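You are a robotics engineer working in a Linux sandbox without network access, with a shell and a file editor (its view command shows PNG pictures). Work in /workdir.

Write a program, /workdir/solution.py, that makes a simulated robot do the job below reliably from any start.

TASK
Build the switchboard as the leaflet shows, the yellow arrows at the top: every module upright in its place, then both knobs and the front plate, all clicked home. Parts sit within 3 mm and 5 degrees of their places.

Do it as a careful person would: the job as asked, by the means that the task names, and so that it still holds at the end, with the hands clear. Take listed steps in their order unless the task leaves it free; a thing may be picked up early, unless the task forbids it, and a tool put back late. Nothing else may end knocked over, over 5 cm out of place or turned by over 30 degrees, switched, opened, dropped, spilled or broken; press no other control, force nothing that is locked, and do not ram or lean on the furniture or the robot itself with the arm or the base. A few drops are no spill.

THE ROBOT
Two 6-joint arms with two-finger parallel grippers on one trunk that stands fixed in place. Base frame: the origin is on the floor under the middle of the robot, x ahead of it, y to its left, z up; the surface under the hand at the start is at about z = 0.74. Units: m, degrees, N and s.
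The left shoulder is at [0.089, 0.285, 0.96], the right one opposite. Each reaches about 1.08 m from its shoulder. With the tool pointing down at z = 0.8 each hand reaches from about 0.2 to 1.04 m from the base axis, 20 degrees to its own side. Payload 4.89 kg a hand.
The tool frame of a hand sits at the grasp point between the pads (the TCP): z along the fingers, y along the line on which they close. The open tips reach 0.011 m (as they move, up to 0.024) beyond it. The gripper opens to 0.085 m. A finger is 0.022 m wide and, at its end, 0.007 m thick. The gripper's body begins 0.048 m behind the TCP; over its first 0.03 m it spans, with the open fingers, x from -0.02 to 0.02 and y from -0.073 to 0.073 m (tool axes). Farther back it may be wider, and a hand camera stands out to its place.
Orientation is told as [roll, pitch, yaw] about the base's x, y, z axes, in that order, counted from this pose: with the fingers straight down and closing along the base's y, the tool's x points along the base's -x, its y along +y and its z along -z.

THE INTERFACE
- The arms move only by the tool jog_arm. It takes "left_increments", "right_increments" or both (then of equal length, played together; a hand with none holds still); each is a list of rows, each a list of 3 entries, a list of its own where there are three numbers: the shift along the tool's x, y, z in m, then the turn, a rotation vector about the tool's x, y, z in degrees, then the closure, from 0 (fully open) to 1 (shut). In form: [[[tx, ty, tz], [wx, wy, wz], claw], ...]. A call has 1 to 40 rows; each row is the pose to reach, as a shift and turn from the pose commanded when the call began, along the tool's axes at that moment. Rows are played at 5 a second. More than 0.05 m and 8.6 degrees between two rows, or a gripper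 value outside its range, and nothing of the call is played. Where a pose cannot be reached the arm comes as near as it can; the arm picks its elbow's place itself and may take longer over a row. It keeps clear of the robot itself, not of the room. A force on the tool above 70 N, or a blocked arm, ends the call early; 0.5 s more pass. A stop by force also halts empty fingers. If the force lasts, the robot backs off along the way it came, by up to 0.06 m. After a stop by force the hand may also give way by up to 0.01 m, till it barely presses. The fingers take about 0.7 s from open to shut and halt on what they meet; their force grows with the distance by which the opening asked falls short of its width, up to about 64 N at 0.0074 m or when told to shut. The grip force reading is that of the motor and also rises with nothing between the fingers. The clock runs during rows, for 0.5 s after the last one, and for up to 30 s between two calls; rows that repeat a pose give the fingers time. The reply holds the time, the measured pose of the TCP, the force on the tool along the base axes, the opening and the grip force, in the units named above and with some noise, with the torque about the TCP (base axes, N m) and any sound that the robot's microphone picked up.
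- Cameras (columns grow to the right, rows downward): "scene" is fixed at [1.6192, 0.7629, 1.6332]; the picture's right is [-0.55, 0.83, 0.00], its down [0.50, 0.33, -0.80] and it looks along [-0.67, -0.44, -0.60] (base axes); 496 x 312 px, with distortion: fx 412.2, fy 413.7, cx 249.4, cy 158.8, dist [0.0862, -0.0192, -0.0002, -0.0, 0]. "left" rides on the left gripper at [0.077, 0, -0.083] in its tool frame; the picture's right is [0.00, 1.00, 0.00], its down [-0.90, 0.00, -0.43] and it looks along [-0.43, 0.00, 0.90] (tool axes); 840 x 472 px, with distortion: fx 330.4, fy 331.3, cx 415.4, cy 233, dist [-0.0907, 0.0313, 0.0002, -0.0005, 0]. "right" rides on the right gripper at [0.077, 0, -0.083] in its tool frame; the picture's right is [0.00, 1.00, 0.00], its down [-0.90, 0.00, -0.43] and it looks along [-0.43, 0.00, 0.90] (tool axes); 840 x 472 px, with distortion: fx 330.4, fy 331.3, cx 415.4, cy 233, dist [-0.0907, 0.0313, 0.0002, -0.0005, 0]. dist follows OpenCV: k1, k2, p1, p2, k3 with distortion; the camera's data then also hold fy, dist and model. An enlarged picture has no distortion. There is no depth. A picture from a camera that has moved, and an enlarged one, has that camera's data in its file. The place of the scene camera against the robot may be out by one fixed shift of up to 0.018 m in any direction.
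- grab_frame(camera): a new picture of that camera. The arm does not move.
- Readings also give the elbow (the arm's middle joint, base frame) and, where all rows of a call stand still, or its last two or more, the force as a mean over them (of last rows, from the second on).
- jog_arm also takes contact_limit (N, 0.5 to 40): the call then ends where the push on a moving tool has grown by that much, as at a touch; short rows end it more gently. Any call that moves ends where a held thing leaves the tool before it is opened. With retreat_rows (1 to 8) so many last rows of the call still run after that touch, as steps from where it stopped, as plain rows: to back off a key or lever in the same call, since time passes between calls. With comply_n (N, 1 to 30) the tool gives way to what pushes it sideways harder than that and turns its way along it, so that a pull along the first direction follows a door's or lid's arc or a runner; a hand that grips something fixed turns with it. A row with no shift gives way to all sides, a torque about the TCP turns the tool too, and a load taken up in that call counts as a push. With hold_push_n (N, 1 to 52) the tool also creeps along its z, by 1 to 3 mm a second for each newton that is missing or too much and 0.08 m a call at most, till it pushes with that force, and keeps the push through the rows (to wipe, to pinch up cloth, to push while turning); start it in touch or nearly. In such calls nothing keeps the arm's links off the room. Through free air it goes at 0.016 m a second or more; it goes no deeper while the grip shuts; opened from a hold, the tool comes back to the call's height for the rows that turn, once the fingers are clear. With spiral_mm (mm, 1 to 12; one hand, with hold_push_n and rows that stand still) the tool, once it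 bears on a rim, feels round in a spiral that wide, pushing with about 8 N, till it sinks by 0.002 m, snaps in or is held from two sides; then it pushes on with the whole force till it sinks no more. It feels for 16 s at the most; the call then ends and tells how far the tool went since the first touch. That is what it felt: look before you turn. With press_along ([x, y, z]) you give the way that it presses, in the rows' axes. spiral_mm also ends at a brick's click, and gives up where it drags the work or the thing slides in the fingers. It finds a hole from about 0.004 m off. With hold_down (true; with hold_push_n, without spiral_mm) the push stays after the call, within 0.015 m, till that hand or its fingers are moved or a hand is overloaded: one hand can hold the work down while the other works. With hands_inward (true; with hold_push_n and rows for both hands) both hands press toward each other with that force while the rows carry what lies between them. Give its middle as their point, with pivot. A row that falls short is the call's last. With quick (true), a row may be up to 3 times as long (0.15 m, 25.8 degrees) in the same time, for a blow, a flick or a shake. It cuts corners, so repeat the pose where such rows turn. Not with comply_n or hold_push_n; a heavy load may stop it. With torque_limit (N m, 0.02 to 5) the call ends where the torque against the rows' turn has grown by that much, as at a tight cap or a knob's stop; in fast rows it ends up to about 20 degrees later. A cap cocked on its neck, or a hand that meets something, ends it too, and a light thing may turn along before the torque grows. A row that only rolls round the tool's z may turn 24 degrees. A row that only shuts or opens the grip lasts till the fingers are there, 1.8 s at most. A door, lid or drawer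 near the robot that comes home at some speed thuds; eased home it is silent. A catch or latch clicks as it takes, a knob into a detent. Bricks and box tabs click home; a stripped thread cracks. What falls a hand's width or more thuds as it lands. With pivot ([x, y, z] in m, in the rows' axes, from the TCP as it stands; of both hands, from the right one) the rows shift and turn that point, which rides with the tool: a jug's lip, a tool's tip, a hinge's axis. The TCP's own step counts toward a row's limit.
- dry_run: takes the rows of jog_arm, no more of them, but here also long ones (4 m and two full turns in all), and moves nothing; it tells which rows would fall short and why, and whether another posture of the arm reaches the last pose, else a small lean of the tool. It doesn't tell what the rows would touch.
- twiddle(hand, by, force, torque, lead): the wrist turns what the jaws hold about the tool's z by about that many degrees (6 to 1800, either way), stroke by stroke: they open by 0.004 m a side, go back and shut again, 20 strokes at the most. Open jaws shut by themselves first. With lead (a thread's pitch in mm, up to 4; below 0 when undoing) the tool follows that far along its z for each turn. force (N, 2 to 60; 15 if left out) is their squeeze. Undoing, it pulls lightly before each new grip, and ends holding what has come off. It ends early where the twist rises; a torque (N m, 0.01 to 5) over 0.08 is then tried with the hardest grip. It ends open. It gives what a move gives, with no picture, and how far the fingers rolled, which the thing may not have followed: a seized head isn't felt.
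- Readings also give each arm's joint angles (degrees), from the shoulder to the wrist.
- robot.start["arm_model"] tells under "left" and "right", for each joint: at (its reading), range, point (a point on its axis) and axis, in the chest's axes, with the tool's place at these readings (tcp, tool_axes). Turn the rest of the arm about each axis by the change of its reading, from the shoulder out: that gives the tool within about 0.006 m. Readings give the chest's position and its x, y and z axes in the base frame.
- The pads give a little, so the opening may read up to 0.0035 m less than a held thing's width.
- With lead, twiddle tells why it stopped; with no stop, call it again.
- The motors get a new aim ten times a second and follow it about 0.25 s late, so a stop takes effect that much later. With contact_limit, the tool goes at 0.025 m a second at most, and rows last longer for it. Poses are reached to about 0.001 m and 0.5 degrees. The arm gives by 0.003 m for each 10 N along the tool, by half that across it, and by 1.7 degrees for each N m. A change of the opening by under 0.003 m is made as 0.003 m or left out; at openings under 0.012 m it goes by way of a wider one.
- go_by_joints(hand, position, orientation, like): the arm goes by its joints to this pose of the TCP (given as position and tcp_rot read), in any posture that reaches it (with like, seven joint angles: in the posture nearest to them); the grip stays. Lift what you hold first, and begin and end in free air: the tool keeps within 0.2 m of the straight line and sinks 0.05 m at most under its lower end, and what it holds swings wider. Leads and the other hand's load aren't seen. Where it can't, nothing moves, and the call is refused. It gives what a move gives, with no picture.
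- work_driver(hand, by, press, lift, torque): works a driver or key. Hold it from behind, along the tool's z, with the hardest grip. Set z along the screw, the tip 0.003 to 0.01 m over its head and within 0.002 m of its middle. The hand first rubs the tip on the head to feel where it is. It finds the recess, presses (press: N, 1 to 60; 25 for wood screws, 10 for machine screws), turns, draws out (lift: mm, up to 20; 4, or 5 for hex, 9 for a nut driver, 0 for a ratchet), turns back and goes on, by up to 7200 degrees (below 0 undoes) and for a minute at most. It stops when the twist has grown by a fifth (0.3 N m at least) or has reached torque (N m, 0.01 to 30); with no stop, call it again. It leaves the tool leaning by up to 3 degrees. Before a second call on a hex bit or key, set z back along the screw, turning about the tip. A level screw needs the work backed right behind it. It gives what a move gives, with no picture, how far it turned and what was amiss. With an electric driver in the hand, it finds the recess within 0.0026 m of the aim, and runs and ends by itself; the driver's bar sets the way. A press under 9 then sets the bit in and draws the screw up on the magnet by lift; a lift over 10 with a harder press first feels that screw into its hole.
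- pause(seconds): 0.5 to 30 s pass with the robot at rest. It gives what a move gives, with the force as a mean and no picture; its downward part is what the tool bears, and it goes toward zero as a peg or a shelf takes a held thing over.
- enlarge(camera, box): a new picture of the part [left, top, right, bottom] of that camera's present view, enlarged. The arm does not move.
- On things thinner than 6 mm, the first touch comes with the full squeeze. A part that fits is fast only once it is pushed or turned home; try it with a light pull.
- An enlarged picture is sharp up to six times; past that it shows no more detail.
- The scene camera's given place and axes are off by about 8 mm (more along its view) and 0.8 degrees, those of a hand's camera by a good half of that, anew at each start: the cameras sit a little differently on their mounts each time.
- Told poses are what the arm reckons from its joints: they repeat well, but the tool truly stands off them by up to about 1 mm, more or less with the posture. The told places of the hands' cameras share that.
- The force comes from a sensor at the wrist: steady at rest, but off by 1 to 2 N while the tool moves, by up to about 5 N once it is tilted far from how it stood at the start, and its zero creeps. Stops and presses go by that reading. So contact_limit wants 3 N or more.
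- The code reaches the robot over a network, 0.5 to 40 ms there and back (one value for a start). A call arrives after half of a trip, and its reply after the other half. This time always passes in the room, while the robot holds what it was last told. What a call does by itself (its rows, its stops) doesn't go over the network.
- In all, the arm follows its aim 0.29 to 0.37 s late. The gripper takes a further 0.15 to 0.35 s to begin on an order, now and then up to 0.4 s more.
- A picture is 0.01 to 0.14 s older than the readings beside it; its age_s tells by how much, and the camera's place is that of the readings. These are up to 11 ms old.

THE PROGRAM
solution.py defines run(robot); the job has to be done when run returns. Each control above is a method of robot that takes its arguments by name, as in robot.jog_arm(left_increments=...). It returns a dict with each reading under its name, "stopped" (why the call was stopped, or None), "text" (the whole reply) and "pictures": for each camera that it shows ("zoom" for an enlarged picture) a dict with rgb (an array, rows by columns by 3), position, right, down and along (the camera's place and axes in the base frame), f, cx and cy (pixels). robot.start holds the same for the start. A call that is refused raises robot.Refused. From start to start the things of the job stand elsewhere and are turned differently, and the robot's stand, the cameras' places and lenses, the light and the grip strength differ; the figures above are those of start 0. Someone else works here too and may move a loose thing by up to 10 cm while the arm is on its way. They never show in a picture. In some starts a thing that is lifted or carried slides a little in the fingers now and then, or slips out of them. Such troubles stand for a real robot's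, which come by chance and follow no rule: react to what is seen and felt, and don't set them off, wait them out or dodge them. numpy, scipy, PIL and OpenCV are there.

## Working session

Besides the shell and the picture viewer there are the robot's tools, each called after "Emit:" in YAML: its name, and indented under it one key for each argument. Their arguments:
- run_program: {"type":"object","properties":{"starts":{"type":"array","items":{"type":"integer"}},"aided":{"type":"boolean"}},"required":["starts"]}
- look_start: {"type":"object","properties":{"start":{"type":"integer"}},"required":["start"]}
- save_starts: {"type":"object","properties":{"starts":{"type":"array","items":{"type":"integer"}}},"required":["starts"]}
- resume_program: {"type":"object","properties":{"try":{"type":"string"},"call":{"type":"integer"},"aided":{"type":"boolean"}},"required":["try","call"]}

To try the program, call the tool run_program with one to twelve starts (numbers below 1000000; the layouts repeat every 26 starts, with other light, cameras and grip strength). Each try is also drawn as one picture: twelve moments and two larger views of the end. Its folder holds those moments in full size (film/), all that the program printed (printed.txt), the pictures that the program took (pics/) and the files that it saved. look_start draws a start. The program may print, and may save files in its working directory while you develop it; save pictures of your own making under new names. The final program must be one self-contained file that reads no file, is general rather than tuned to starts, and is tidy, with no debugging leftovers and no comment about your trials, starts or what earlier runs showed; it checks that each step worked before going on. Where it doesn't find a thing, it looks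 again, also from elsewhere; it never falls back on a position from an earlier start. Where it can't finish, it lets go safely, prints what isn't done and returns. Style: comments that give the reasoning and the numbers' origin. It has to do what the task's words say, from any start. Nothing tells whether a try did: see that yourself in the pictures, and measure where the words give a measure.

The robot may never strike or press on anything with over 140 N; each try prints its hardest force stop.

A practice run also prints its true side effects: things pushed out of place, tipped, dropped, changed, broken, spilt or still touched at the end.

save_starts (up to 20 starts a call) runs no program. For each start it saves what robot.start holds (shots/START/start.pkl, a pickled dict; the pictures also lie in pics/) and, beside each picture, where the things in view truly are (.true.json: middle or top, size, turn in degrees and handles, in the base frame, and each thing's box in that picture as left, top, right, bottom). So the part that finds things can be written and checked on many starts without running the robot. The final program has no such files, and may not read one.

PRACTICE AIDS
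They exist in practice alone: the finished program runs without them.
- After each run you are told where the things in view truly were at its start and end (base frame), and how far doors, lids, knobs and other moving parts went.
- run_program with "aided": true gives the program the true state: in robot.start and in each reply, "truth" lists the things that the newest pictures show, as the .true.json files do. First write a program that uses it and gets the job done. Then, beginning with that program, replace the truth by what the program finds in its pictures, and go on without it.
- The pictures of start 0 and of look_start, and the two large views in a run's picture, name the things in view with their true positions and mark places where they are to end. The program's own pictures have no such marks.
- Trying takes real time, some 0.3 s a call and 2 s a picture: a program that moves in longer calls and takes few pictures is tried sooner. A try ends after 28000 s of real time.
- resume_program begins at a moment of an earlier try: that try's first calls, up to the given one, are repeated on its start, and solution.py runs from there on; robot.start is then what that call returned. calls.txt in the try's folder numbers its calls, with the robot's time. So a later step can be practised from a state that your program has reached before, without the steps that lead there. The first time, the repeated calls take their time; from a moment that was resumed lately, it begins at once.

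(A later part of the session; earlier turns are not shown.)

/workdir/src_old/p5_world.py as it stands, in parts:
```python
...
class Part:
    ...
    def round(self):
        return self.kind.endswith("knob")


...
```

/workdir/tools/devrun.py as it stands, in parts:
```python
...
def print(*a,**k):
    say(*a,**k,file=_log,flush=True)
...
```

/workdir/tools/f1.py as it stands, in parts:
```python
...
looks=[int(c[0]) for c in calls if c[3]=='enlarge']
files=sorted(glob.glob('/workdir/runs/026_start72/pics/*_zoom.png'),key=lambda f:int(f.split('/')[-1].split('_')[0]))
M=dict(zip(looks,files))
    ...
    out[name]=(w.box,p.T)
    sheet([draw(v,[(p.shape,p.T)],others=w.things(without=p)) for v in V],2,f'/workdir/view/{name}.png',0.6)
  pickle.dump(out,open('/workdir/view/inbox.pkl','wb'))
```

```bash
cd /workdir && grep -H "stopped" runs/0[1-3]*/log.txt | grep -v -E "changed by as much|held thing left" | cut -c1-360 | tail -14; echo; python3 - <<'E'
import re
for s in (77,79):
    L=[l.split() for l in open(f'/workdir/runs/036_start{s}/calls.txt') if re.match(r'\d',l)]
    t=[float(l[1]) for l in L]
    print(s,' '.join(f"{'|' if l[3]=='enlarge' else round(b-a,1)}" + (f'<{l[0]}>' if l[3]=='enlarge' else '') for l,a,b in zip(L[1:],t,t[1:]))[:6000])
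E
```

```text
runs/012_start0/log.txt:press -0.8 [0.3 2.8 3.2] ['stops so far: 1, the hardest at 70 N', 'stopped in row 7 (left hand): the force on the tool passed its limit at 70 N (the readings are from after the stop); the commanded pose is now the measured one']
runs/013_start0/log.txt:  #30 48.7 6 [0.0001 0.     0.016 ] {'contact_limit': 4} [0.8619, 0.2046, 0.8098] [0.0, -0.1, -0.6] F [-0.1, 0.0, 0.2] 0.0 49.8 stopped in row 4 (left hand): the force on the tool changed 
runs/013_start0/log.txt:  #42 80.5 11 [-0.0005  0.0001  0.038 ] {'contact_limit': 5} [0.9191, 0.1703, 0.813] [-0.1, 0.8, -0.8] F [-0.1, 0.0, 0.9] 0.0449 37.5 stopped in row 11 (left hand): the force on the tool changed
runs/013_start0/log.txt:  #58 105.7 11 [ 0.0005 -0.0001  0.038 ] {'contact_limit': 5} [0.8963, 0.1702, 0.8126] [0.2, -0.7, -0.8] F [-0.2, 0.2, 1.3] 0.0449 37.1 stopped in row 11 (left hand): the force on the tool changed
runs/013_start0/log.txt:  #74 132.4 11 [ 0.0001 -0.0001  0.038 ] {'contact_limit': 5} [0.876, 0.171, 0.8129] [0.1, -0.1, -0.5] F [0.0, -0.1, 0.9] 0.0449 37.6 stopped in row 11 (left hand): the force on the tool changed
runs/013_start0/log.txt:  #90 158.5 11 [0.0003 0.0002 0.038 ] {'contact_limit': 5} [0.8529, 0.1707, 0.8128] [-0.2, -0.4, -0.8] F [0.1, 0.1, 1.0] 0.0449 38.1 stopped in row 11 (left hand): the force on the tool changed
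runs/013_start0/log.txt:  #105 184.7 14 [0.0132 0.0001 0.0482] {'contact_limit': 4} [0.3218, 0.0657, 0.7694] [0.0, -15.3, 120.5] F [-0.2, -0.3, 0.2] 0.0449 37.2 stopped in row 14 (left hand): the force on the tool changed
runs/013_start0/log.txt:  #117 208.7 14 [-0.0465  0.0002  0.0184] {'contact_limit': 4} [0.3321, 0.0474, 0.7745] [-0.7, 68.4, -60.7] F [-1.4, -0.7, 1.0] 0.0449 37.9 stopped in row 14 (left hand): the force on the tool changed
runs/013_start0/log.txt:  #130 233.9 11 [ 0.0001 -0.0001  0.038 ] {'contact_limit': 5} [0.8313, 0.1704, 0.8126] [0.1, -0.1, -1.0] F [0.0, 0.0, 0.5] 0.0452 37.6 stopped in row 11 (left hand): the force on the tool changed
runs/013_start0/log.txt:  #145 259.9 14 [-0.0429  0.0001  0.0257] {'contact_limit': 4} [0.5305, 0.2302, 0.7776] [-0.3, 59.1, 29.8] F [1.0, -0.3, -0.5] 0.0449 37.7 stopped in row 14 (left hand): the force on the tool changed
runs/013_start0/log.txt:  #158 285.9 11 [ 0.0003 -0.0001  0.038 ] {'contact_limit': 5} [0.8096, 0.1698, 0.8126] [0.1, -0.4, -0.2] F [-0.2, 0.4, 1.5] 0.0449 37.4 stopped in row 11 (left hand): the force on the tool changed
runs/014_start0/log.txt:['stopped', 'text', 'time_s', 'left_position', 'left_tcp_rot', 'left_contact_force', 'left_wrist_torque', 'left_finger_gap', 'left_grip_force', 'left_joint angles', 'left_elbow', 'right_position', 'right_tcp_rot', 'right_contact_force', 'right_wrist_torque', 'right_finger_gap', 'right_grip_force', 'right_joint angles', 'right_elbow', 
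runs/021_start45/log.txt:  #375 717.0 9 [-0.  0.  0.] {'hold_push_n': 50} [0.8242, 0.0164, 0.8193] [0.3, 0.0, 94.0] F [0.3, 0.1, 0.7] [-0.01, 0.05, -0.01] 0.0435 0.5 heard: snap stops so far: 1, the hardest at 70 N stopped in row 8 (left hand): the force on the tool passed its limit at 70 N (the readings are from after the stop); the commanded pose is now th

77 3.2 1.1 1.4 |<5> 2.9 |<7> 2.3 |<9> 1.9 |<11> 2.7 |<13> 1.8 |<15> 3.3 |<17> 7.0 |<19> 1.9 |<21> 3.1 |<23> 3.1 |<25> 3.1 |<27> 2.3 1.3 1.4 1.3 33.6 |<33> 2.3 2.2 1.5 1.0 3.5 |<39> 1.2 2.9 1.5 2.4 2.1 1.2 1.1 2.9 |<48> 2.3 2.3 1.4 1.1 2.9 |<54> 1.1 2.7 1.4 2.5 2.8 1.2 1.1 3.3 |<63> 2.3 2.2 1.5 1.0 8.4 |<69> 1.2 2.9 1.5 2.4 2.1 1.3 1.0 4.1 |<78> 2.1 2.5 1.4 1.1 3.1 |<84> 1.2 2.6 1.4 2.5 2.1 1.2 1.0 3.2 |<93> 2.1 2.2 1.5 1.1 3.4 |<99> 1.0 3.5 1.2 1.5 2.4 |<105> 2.0 2.2 1.5 1.0 7.0 |<111> 1.3 2.9 1.5 2.4 1.7 1.2 1.1 4.5 |<120> 2.0 2.3 1.4 1.1 3.5 |<126> 1.2 2.6 1.5 2.5 2.7 1.3 1.0 2.5 |<135> 2.2 2.5 1.4 1.1 2.3 |<141> 1.3 3.0 0.8 2.4 2.1 1.3 1.0 3.1 |<150> 2.1 2.4 1.5 1.0 3.1 |<156> 1.3 2.7 0.9 2.4 2.1 1.2 1.1 3.5 |<165> 2.2 2.3 1.4 1.1 3.5 |<171> 0.9 3.4 1.2 1.5 2.2 |<177> 2.3 2.5 1.5 1.0 3.7 |<183> 1.3 3.0 1.5 2.4 2.1 1.3 1.0 3.9 |<192> 2.5 2.4 1.5 1.1 3.2 |<198> 1.3 3.0 1.4 2.5 2.1 1.3 1.0 2.3 |<207> 2.3 2.5 1.5 1.0 2.1 |<213> 1.3 3.0 1.5 2.4 2.6 1.2 1.0 3.7 |<222> 2.3 2.4 1.5 1.0 3.7 |<228> 1.4 0.9 2.9 1.5 2.4 2.2 1.2 1.0 3.0 |<238> 3.3 2.4 1.5 1.0 2.1 |<244> 1.5 3.4 1.2 1.5 6.1 |<250> 2.5 2.4 1.5 1.0 8.1 |<256> 0.8 3.4 1.3 1.4 2.9 |<262> 2.5 2.2 1.5 1.1 4.3 |<268> 1.6 2.5 1.5 1.8 1.7 1.3 2.6 |<276> 2.4 2.2 1.5 1.1 4.1 |<282> 1.5 2.5 1.5 2.5 2.1 1.2 1.1 3.1 |<291> 2.3 2.3 1.4 1.1 2.0 |<297> 1.3 1.8 1.5 2.4 2.1 1.2 1.1 2.5 |<306> 2.3 2.3 1.5 1.0 8.8 4.2 |<313> 0.9 3.3 1.3 1.4 2.1 |<319> 2.2 2.2 1.5 1.1 4.0 |<325> 1.5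 0.8 0.9 0.8 1.8 1.5 2.4 2.5 1.2 1.1 4.6 |<337> 1.6 2.2 1.5 1.1 4.4 |<343> 0.9 3.3 1.2 1.5 2.0 |<349> 1.6 |<351> 1.6 |<353> 1.6 1.3 2.2 1.5 1.0 4.7 |<360> 1.7 |<362> 1.4 0.9 0.8 0.9 0.8 0.9 0.8 1.3 1.2 1.3 1.6 |<374> 2.3 |<376> 2.1 |<378> 2.5 1.0 1.9 2.4 1.2 1.1 1.7 |<386> 2.3 1.0 1.9 2.5 1.2 1.1 0.8 1.1 3.4
79 3.0 1.2 1.6 |<5> 2.8 |<7> 2.2 |<9> 1.8 |<11> 2.7 |<13> 1.8 |<15> 3.2 |<17> 7.1 |<19> 2.0 |<21> 3.0 |<23> 3.0 |<25> 3.1 |<27> 8.9 0.9 1.2 1.5 1.1 31.6 |<34> 2.0 2.4 1.3 2.6 1.2 1.2 1.6 |<42> 5.2 |<44> 2.1 2.2 1.3 1.0 3.2 |<50> 1.1 0.8 2.9 1.4 2.4 2.0 1.2 1.0 3.6 |<60> 2.2 2.4 1.4 0.9 3.5 |<66> 1.6 2.8 1.4 2.4 2.6 1.2 1.0 2.4 |<75> 2.2 2.2 1.4 0.9 2.5 |<81> 1.0 2.9 1.4 2.4 2.0 1.2 1.0 3.0 |<90> 2.2 2.2 1.4 1.0 2.8 |<96> 1.1 2.5 1.4 2.4 2.6 1.2 0.9 2.9 |<105> 2.1 2.2 1.3 1.0 3.8 |<111> 0.9 3.2 1.2 1.4 2.2 |<117> 2.1 2.2 1.4 1.0 6.4 |<123> 1.2 2.9 1.4 2.4 2.4 1.2 1.0 3.6 |<132> 4.3 2.2 1.3 1.0 3.4 |<138> 1.5 3.2 1.2 1.4 2.0 |<144> 2.1 2.4 1.3 1.0 5.5 |<150> 1.1 2.9 1.4 2.4 2.0 1.2 1.0 3.6 |<159> 2.1 2.4 1.4 1.0 3.8 |<165> 1.2 2.9 1.4 2.4 2.1 1.2 0.9 2.3 |<174> 2.4 2.2 1.4 0.9 3.5 |<180> 1.4 3.2 1.2 1.3 2.3 |<186> 3.3 2.2 1.3 1.0 2.4 |<192> 1.3 0.8 2.5 1.3 2.4 2.1 1.2 1.0 3.5 |<202> 2.1 2.1 1.4 1.0 3.4 |<208> 0.8 3.4 1.3 1.4 2.8 |<214> 2.6 2.2 1.3 1.0 8.1 |<220> 1.3 2.9 1.3 2.4 2.1 1.2 1.0 3.4 |<229> 2.7 2.2 1.3 1.0 3.4 |<235> 1.4 2.9 1.3 2.4 2.0 1.2 1.0 3.4 |<244> 2.4 2.2 1.2 1.0 3.4 |<250> 1.2 3.0 1.0 2.4 2.8 1.2 1.0 5.4 |<259> 2.2 2.3 1.4 1.0 3.0 |<265> 1.2 1.0 2.8 |<269> 0.8 3.3 1.2 1.4 1.4 |<275> 4.8 |<277> 1.4 |<279> 3.9 |<281> 2.9 |<283> 2.2 |<285> 1.8 |<287> 2.7 |<289> 1.8 |<291> 3.2 |<293> 4.1 |<295> 11.0 |<297> 2.3 2.3 1.4 1.0 2.8 |<303> 1.4 2.9 1.4 2.4 2.0 1.2 1.0 2.6 |<312> 2.2 2.1 1.4 1.0 3.4 |<318> 0.8 3.4 1.2 1.4 2.4 |<324> 2.1 2.3 1.4 1.0 7.2 |<330> 1.5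 2.9 1.3 2.4 2.7 1.2 0.9 5.1 |<339> 3.0 2.1 1.4 1.2 0.8 1.0 1.8 |<347> 2.6 |<349> 6.2 |<351> 2.6 2.4 1.3 1.0 2.2 |<357> 1.4 2.8 1.4 2.4 2.0 1.2 1.0 2.0 |<366> 2.1 2.2 1.3 1.0 2.0 |<372> 1.5 1.7 1.1 2.4 2.1 1.2 1.0 4.8 |<381> 2.3 2.2 1.4 0.9 2.2 |<387> 0.9 3.3 1.2 1.3 2.1 |<393> 2.1 2.2 1.3 1.0 2.2 |<399> 1.4 0.8 1.7 1.2 2.4 2.0 1.2 1.0 7.4 |<409> 1.7 2.4 1.3 1.2 5.4 |<415> 1.6 3.3 1.2 1.3 2.4 |<421> 1.4 2.1 1.4 1.0 2.2 0.7 1.0 1.8 |<430> 1.7 |<432> 2.1 |<434> 1.9 |<436> 3.7 |<438> 5.9 |<440> 3.0 |<442> 2.7 |<444> 2.2 |<446> 1.8 |<448> 2.7 |<450> 1.8 |<452> 3.2 |<454> 33.4 |<456> 1.7 2.4 1.3 4.4 2.0 |<462> 0.9 3.1 1.2 1.4 1.4 |<468> 1.4 2.2 1.3 1.0 3.2 |<474> 1.6 |<476> 1.3 1.3 1.2 1.1 1.7 |<482> 4.4 |<484> 1.6 |<486> 3.6 1.0 1.8 2.4 1.2 0.9 1.7 |<494> 2.2 1.0 1.9 2.3 1.2 1.0 0.8 1.0 3.0
```

```bash
cd /workdir && python3 - <<'E'
import cv2,glob,numpy as np
tiles=[];ends=[]
for s in [76,77,78,79,80,81,82,83,84,85,87]:
    d=f'runs/036_start{s}'
    f=sorted(glob.glob(d+'/pics/*_zoom.png'),key=lambda f:int(f.split('/')[-1].split('_')[0]))[-1]
    im=cv2.imread(f); im=cv2.resize(im,(440,248),interpolation=cv2.INTER_AREA)
    cv2.putText(im,str(s),(5,22),0,0.8,(0,255,255),2); tiles.append(im)
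    e=cv2.imread(sorted(glob.glob(d+'/film/*.png'))[-1]); 
    if s==76: print(e.shape)
    e=cv2.resize(e,(440,276),interpolation=cv2.INTER_AREA); cv2.putText(e,str(s),(5,22),0,0.8,(0,255,255),2); ends.append(e)
for name,t in (('plates036',tiles),('ends036',ends)):
    t=t+[np.zeros_like(t[0])]
    cv2.imwrite(f'view/{name}.png',np.vstack([np.hstack(t[k:k+3]) for k in range(0,12,3)]))
E
```

```text
(400, 640, 3)
```

View /workdir/view/plates036.png

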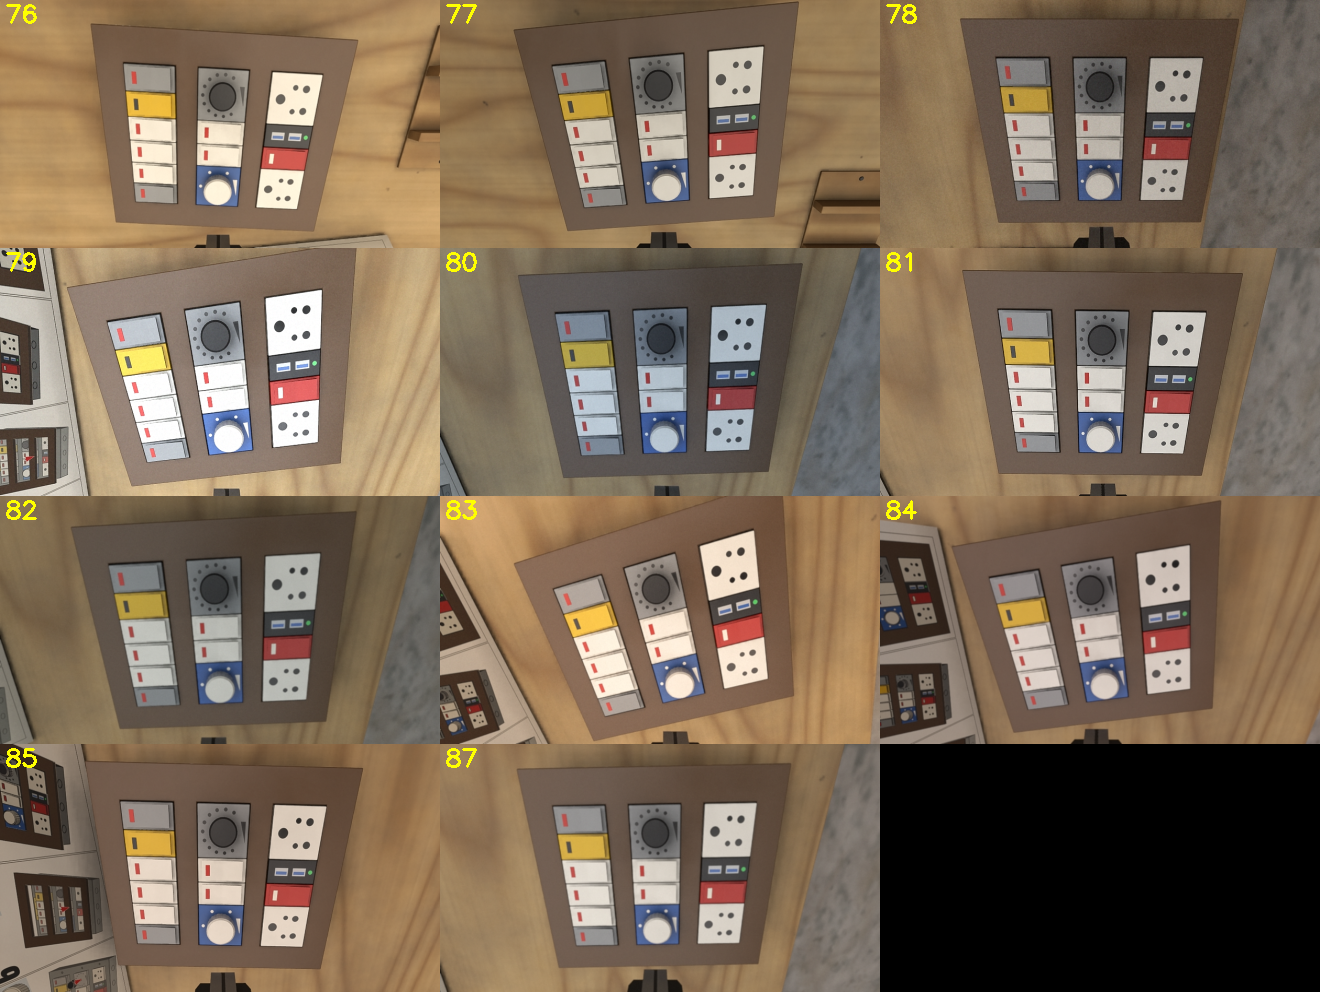

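View /workdir/view/ends036.png

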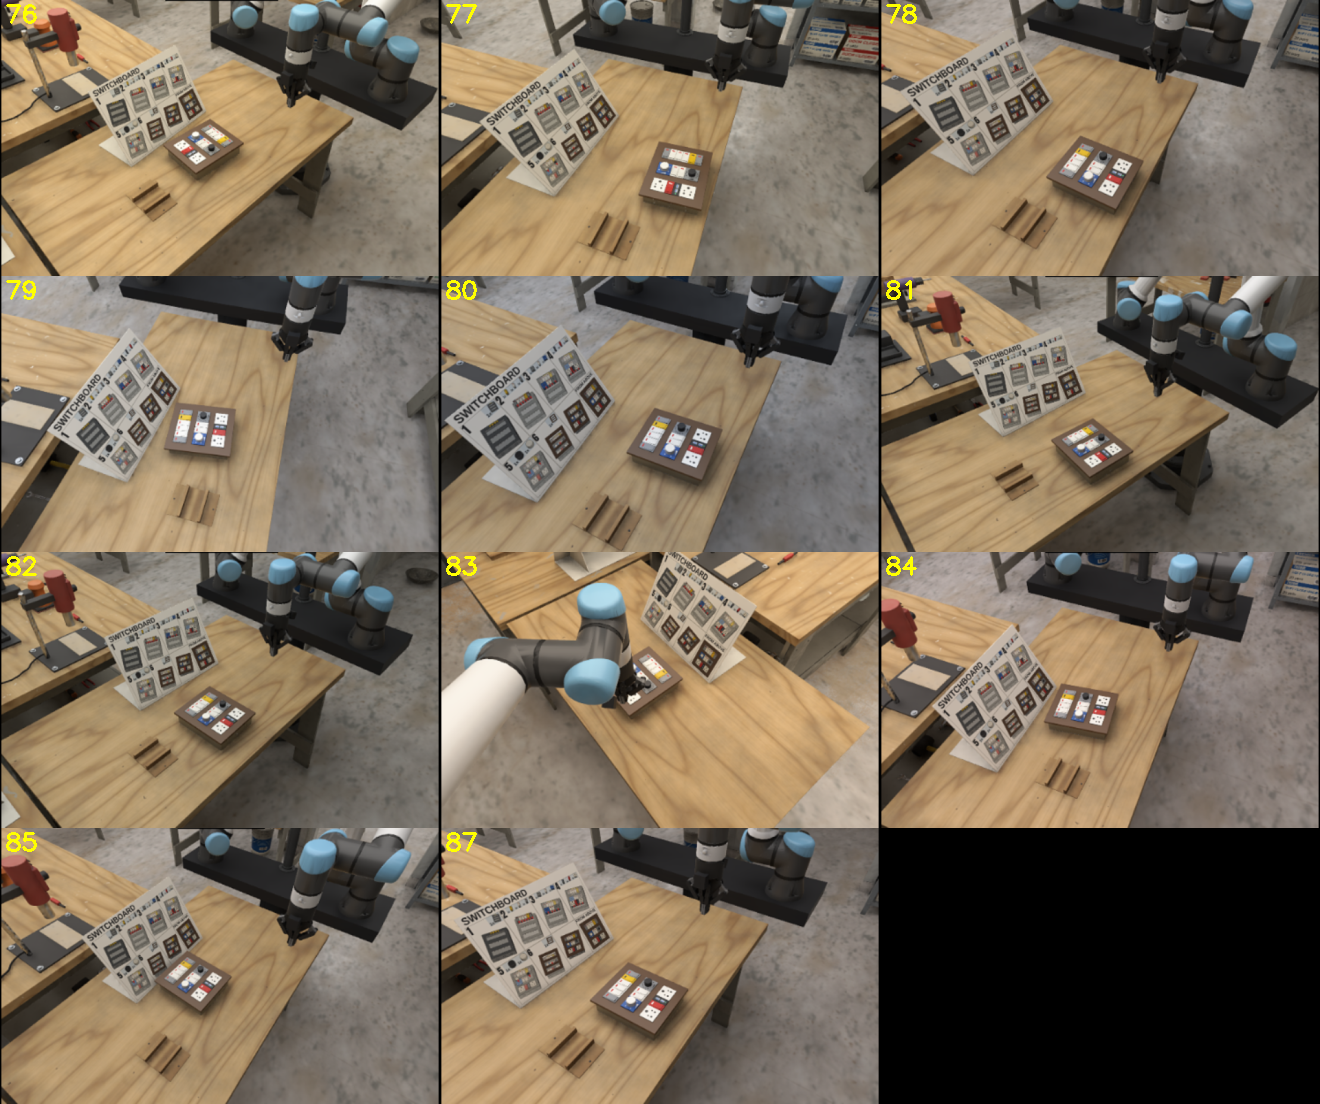

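Emit:
run_program:
  starts: [88]

```text
start 88: the program ran to its end; ended at 737 s after 395 calls; force stops 0; side effects: none; picture: runs/037_start88/film.png
truly, at the start (base frame, m): switchboard box middle [0.857, 0.153, 0.763], turned 96.0 degrees; two-way switch middle [0.652, 0.205, 0.758], turned -166.0 degrees; light switch middle [0.654, 0.315, 0.758], turned -168.0 degrees; light switch middle [0.481, 0.037, 0.758], turned -149.0 degrees; light switch middle [0.578, 0.143, 0.758], turned 144.0 degrees; bell push middle [0.775, 0.319, 0.751], turned 79.0 degrees; two-way switch middle [0.406, 0.153, 0.758], turned 163.0 degrees; fan regulator middle [0.697, 0.138, 0.762], turned -165.0 degrees; light switch middle [0.627, 0.064, 0.751], turned -32.0 degrees; light switch middle [0.593, 0.318, 0.751], turned -162.0 degrees; light dimmer middle [0.53, 0.23, 0.762], turned -20.0 degrees; five-pin insert middle [0.402, 0.3, 0.756], turned 115.0 degrees; power switch middle [0.45, 0.228, 0.758], turned -177.0 degrees; phone charger insert middle [0.848, 0.304, 0.75], turned 149.0 degrees; five-pin insert middle [0.305, 0.143, 0.756], turned 2.0 degrees; white fan knob middle [1.034, 0.296, 0.748], turned -164.0 degrees
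truly, at the end (base frame, m): switchboard box middle [0.862, 0.153, 0.763], turned 96.0 degrees; two-way switch middle [0.802, 0.09, 0.783], turned 96.0 degrees; light switch middle [0.798, 0.135, 0.783], turned 96.0 degrees; light switch middle [0.796, 0.158, 0.783], turned 96.0 degrees; light switch middle [0.8, 0.113, 0.783], turned 96.0 degrees; bell push middle [0.793, 0.18, 0.783], turned 96.0 degrees; two-way switch middle [0.791, 0.202, 0.783], turned 96.0 degrees; fan regulator middle [0.867, 0.108, 0.787], turned 96.0 degrees; light switch middle [0.861, 0.164, 0.783], turned 96.0 degrees; light switch middle [0.864, 0.142, 0.783], turned 96.0 degrees; light dimmer middle [0.858, 0.198, 0.787], turned 96.0 degrees; five-pin insert middle [0.923, 0.205, 0.781], turned 96.0 degrees; power switch middle [0.929, 0.149, 0.783], turned 96.0 degrees; phone charger insert middle [0.927, 0.171, 0.781], turned 96.0 degrees; five-pin insert middle [0.933, 0.115, 0.781], turned 96.0 degrees; white fan knob middle [0.867, 0.108, 0.806], turned -161.0 degrees
The switchboard is built.
```

View /workdir/runs/037_start88/film.png

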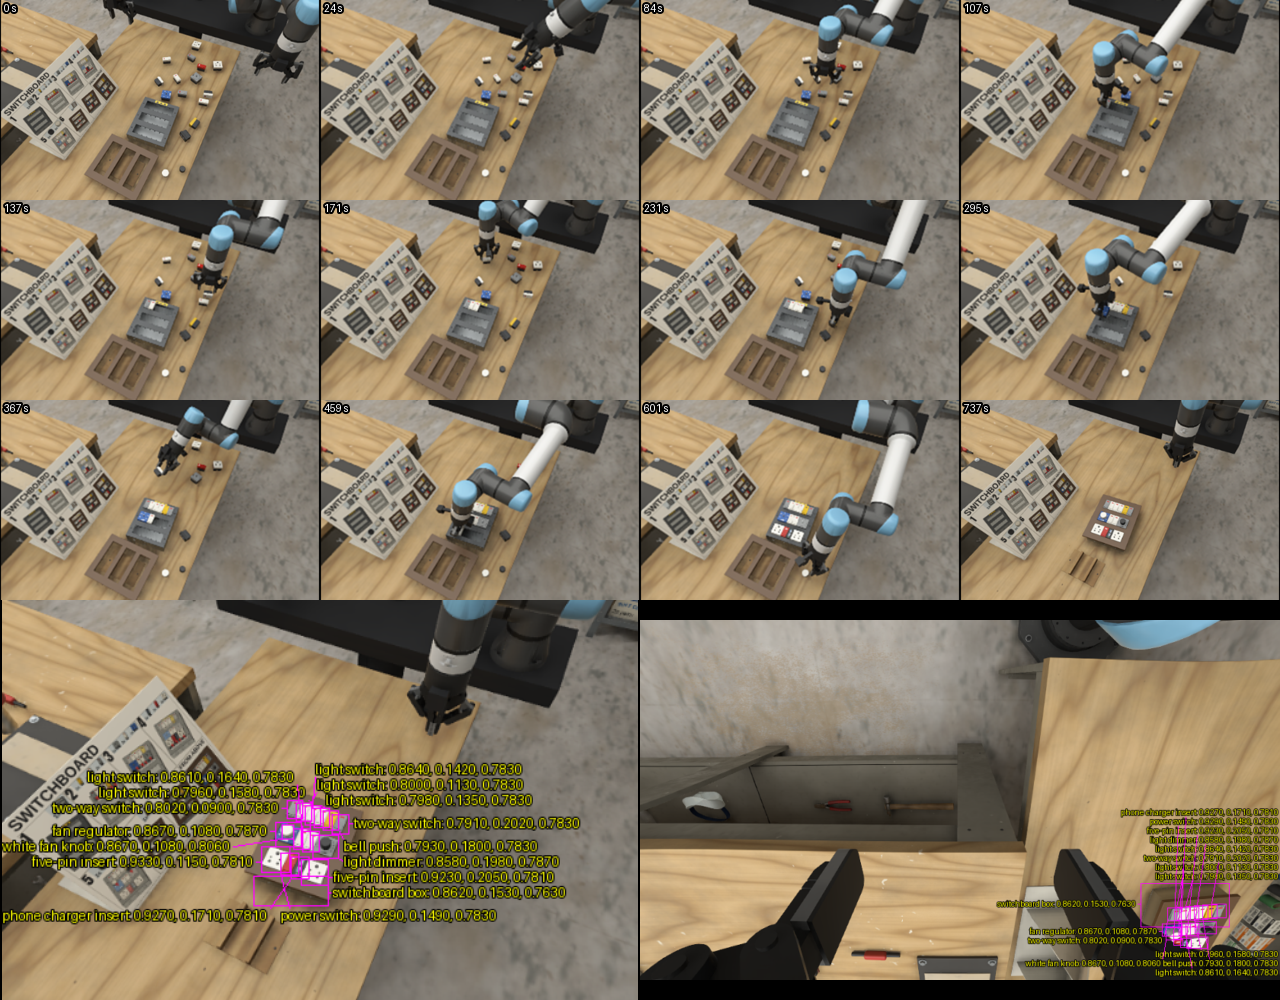

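```bash
cd /workdir && md5sum solution.py final_036.py runs/037_start88/solution.py; cat runs/036_start*/printed.txt runs/037_start88/printed.txt | sort | uniq -c
```

```text
8196d6e1ba43e909a91716f5068667c4  solution.py
8196d6e1ba43e909a91716f5068667c4  final_036.py
8196d6e1ba43e909a91716f5068667c4  runs/037_start88/solution.py
     12 The switchboard is built.
      1 Trouble: stopped in row 13 (left hand): the held thing left the tool; the commanded pose is now the measured one
      1 Trouble: stopped in row 2 (left hand): the held thing left the tool; the commanded pose is now the measured one
      1 Trouble: stopped in row 9 (left hand): the held thing left the tool; the commanded pose is now the measured one
      1 Trouble: the box isn't where it was
      1 Trouble: the fingers didn't close on the power switch
      1 Trouble: the pictures of the box don't agree
```

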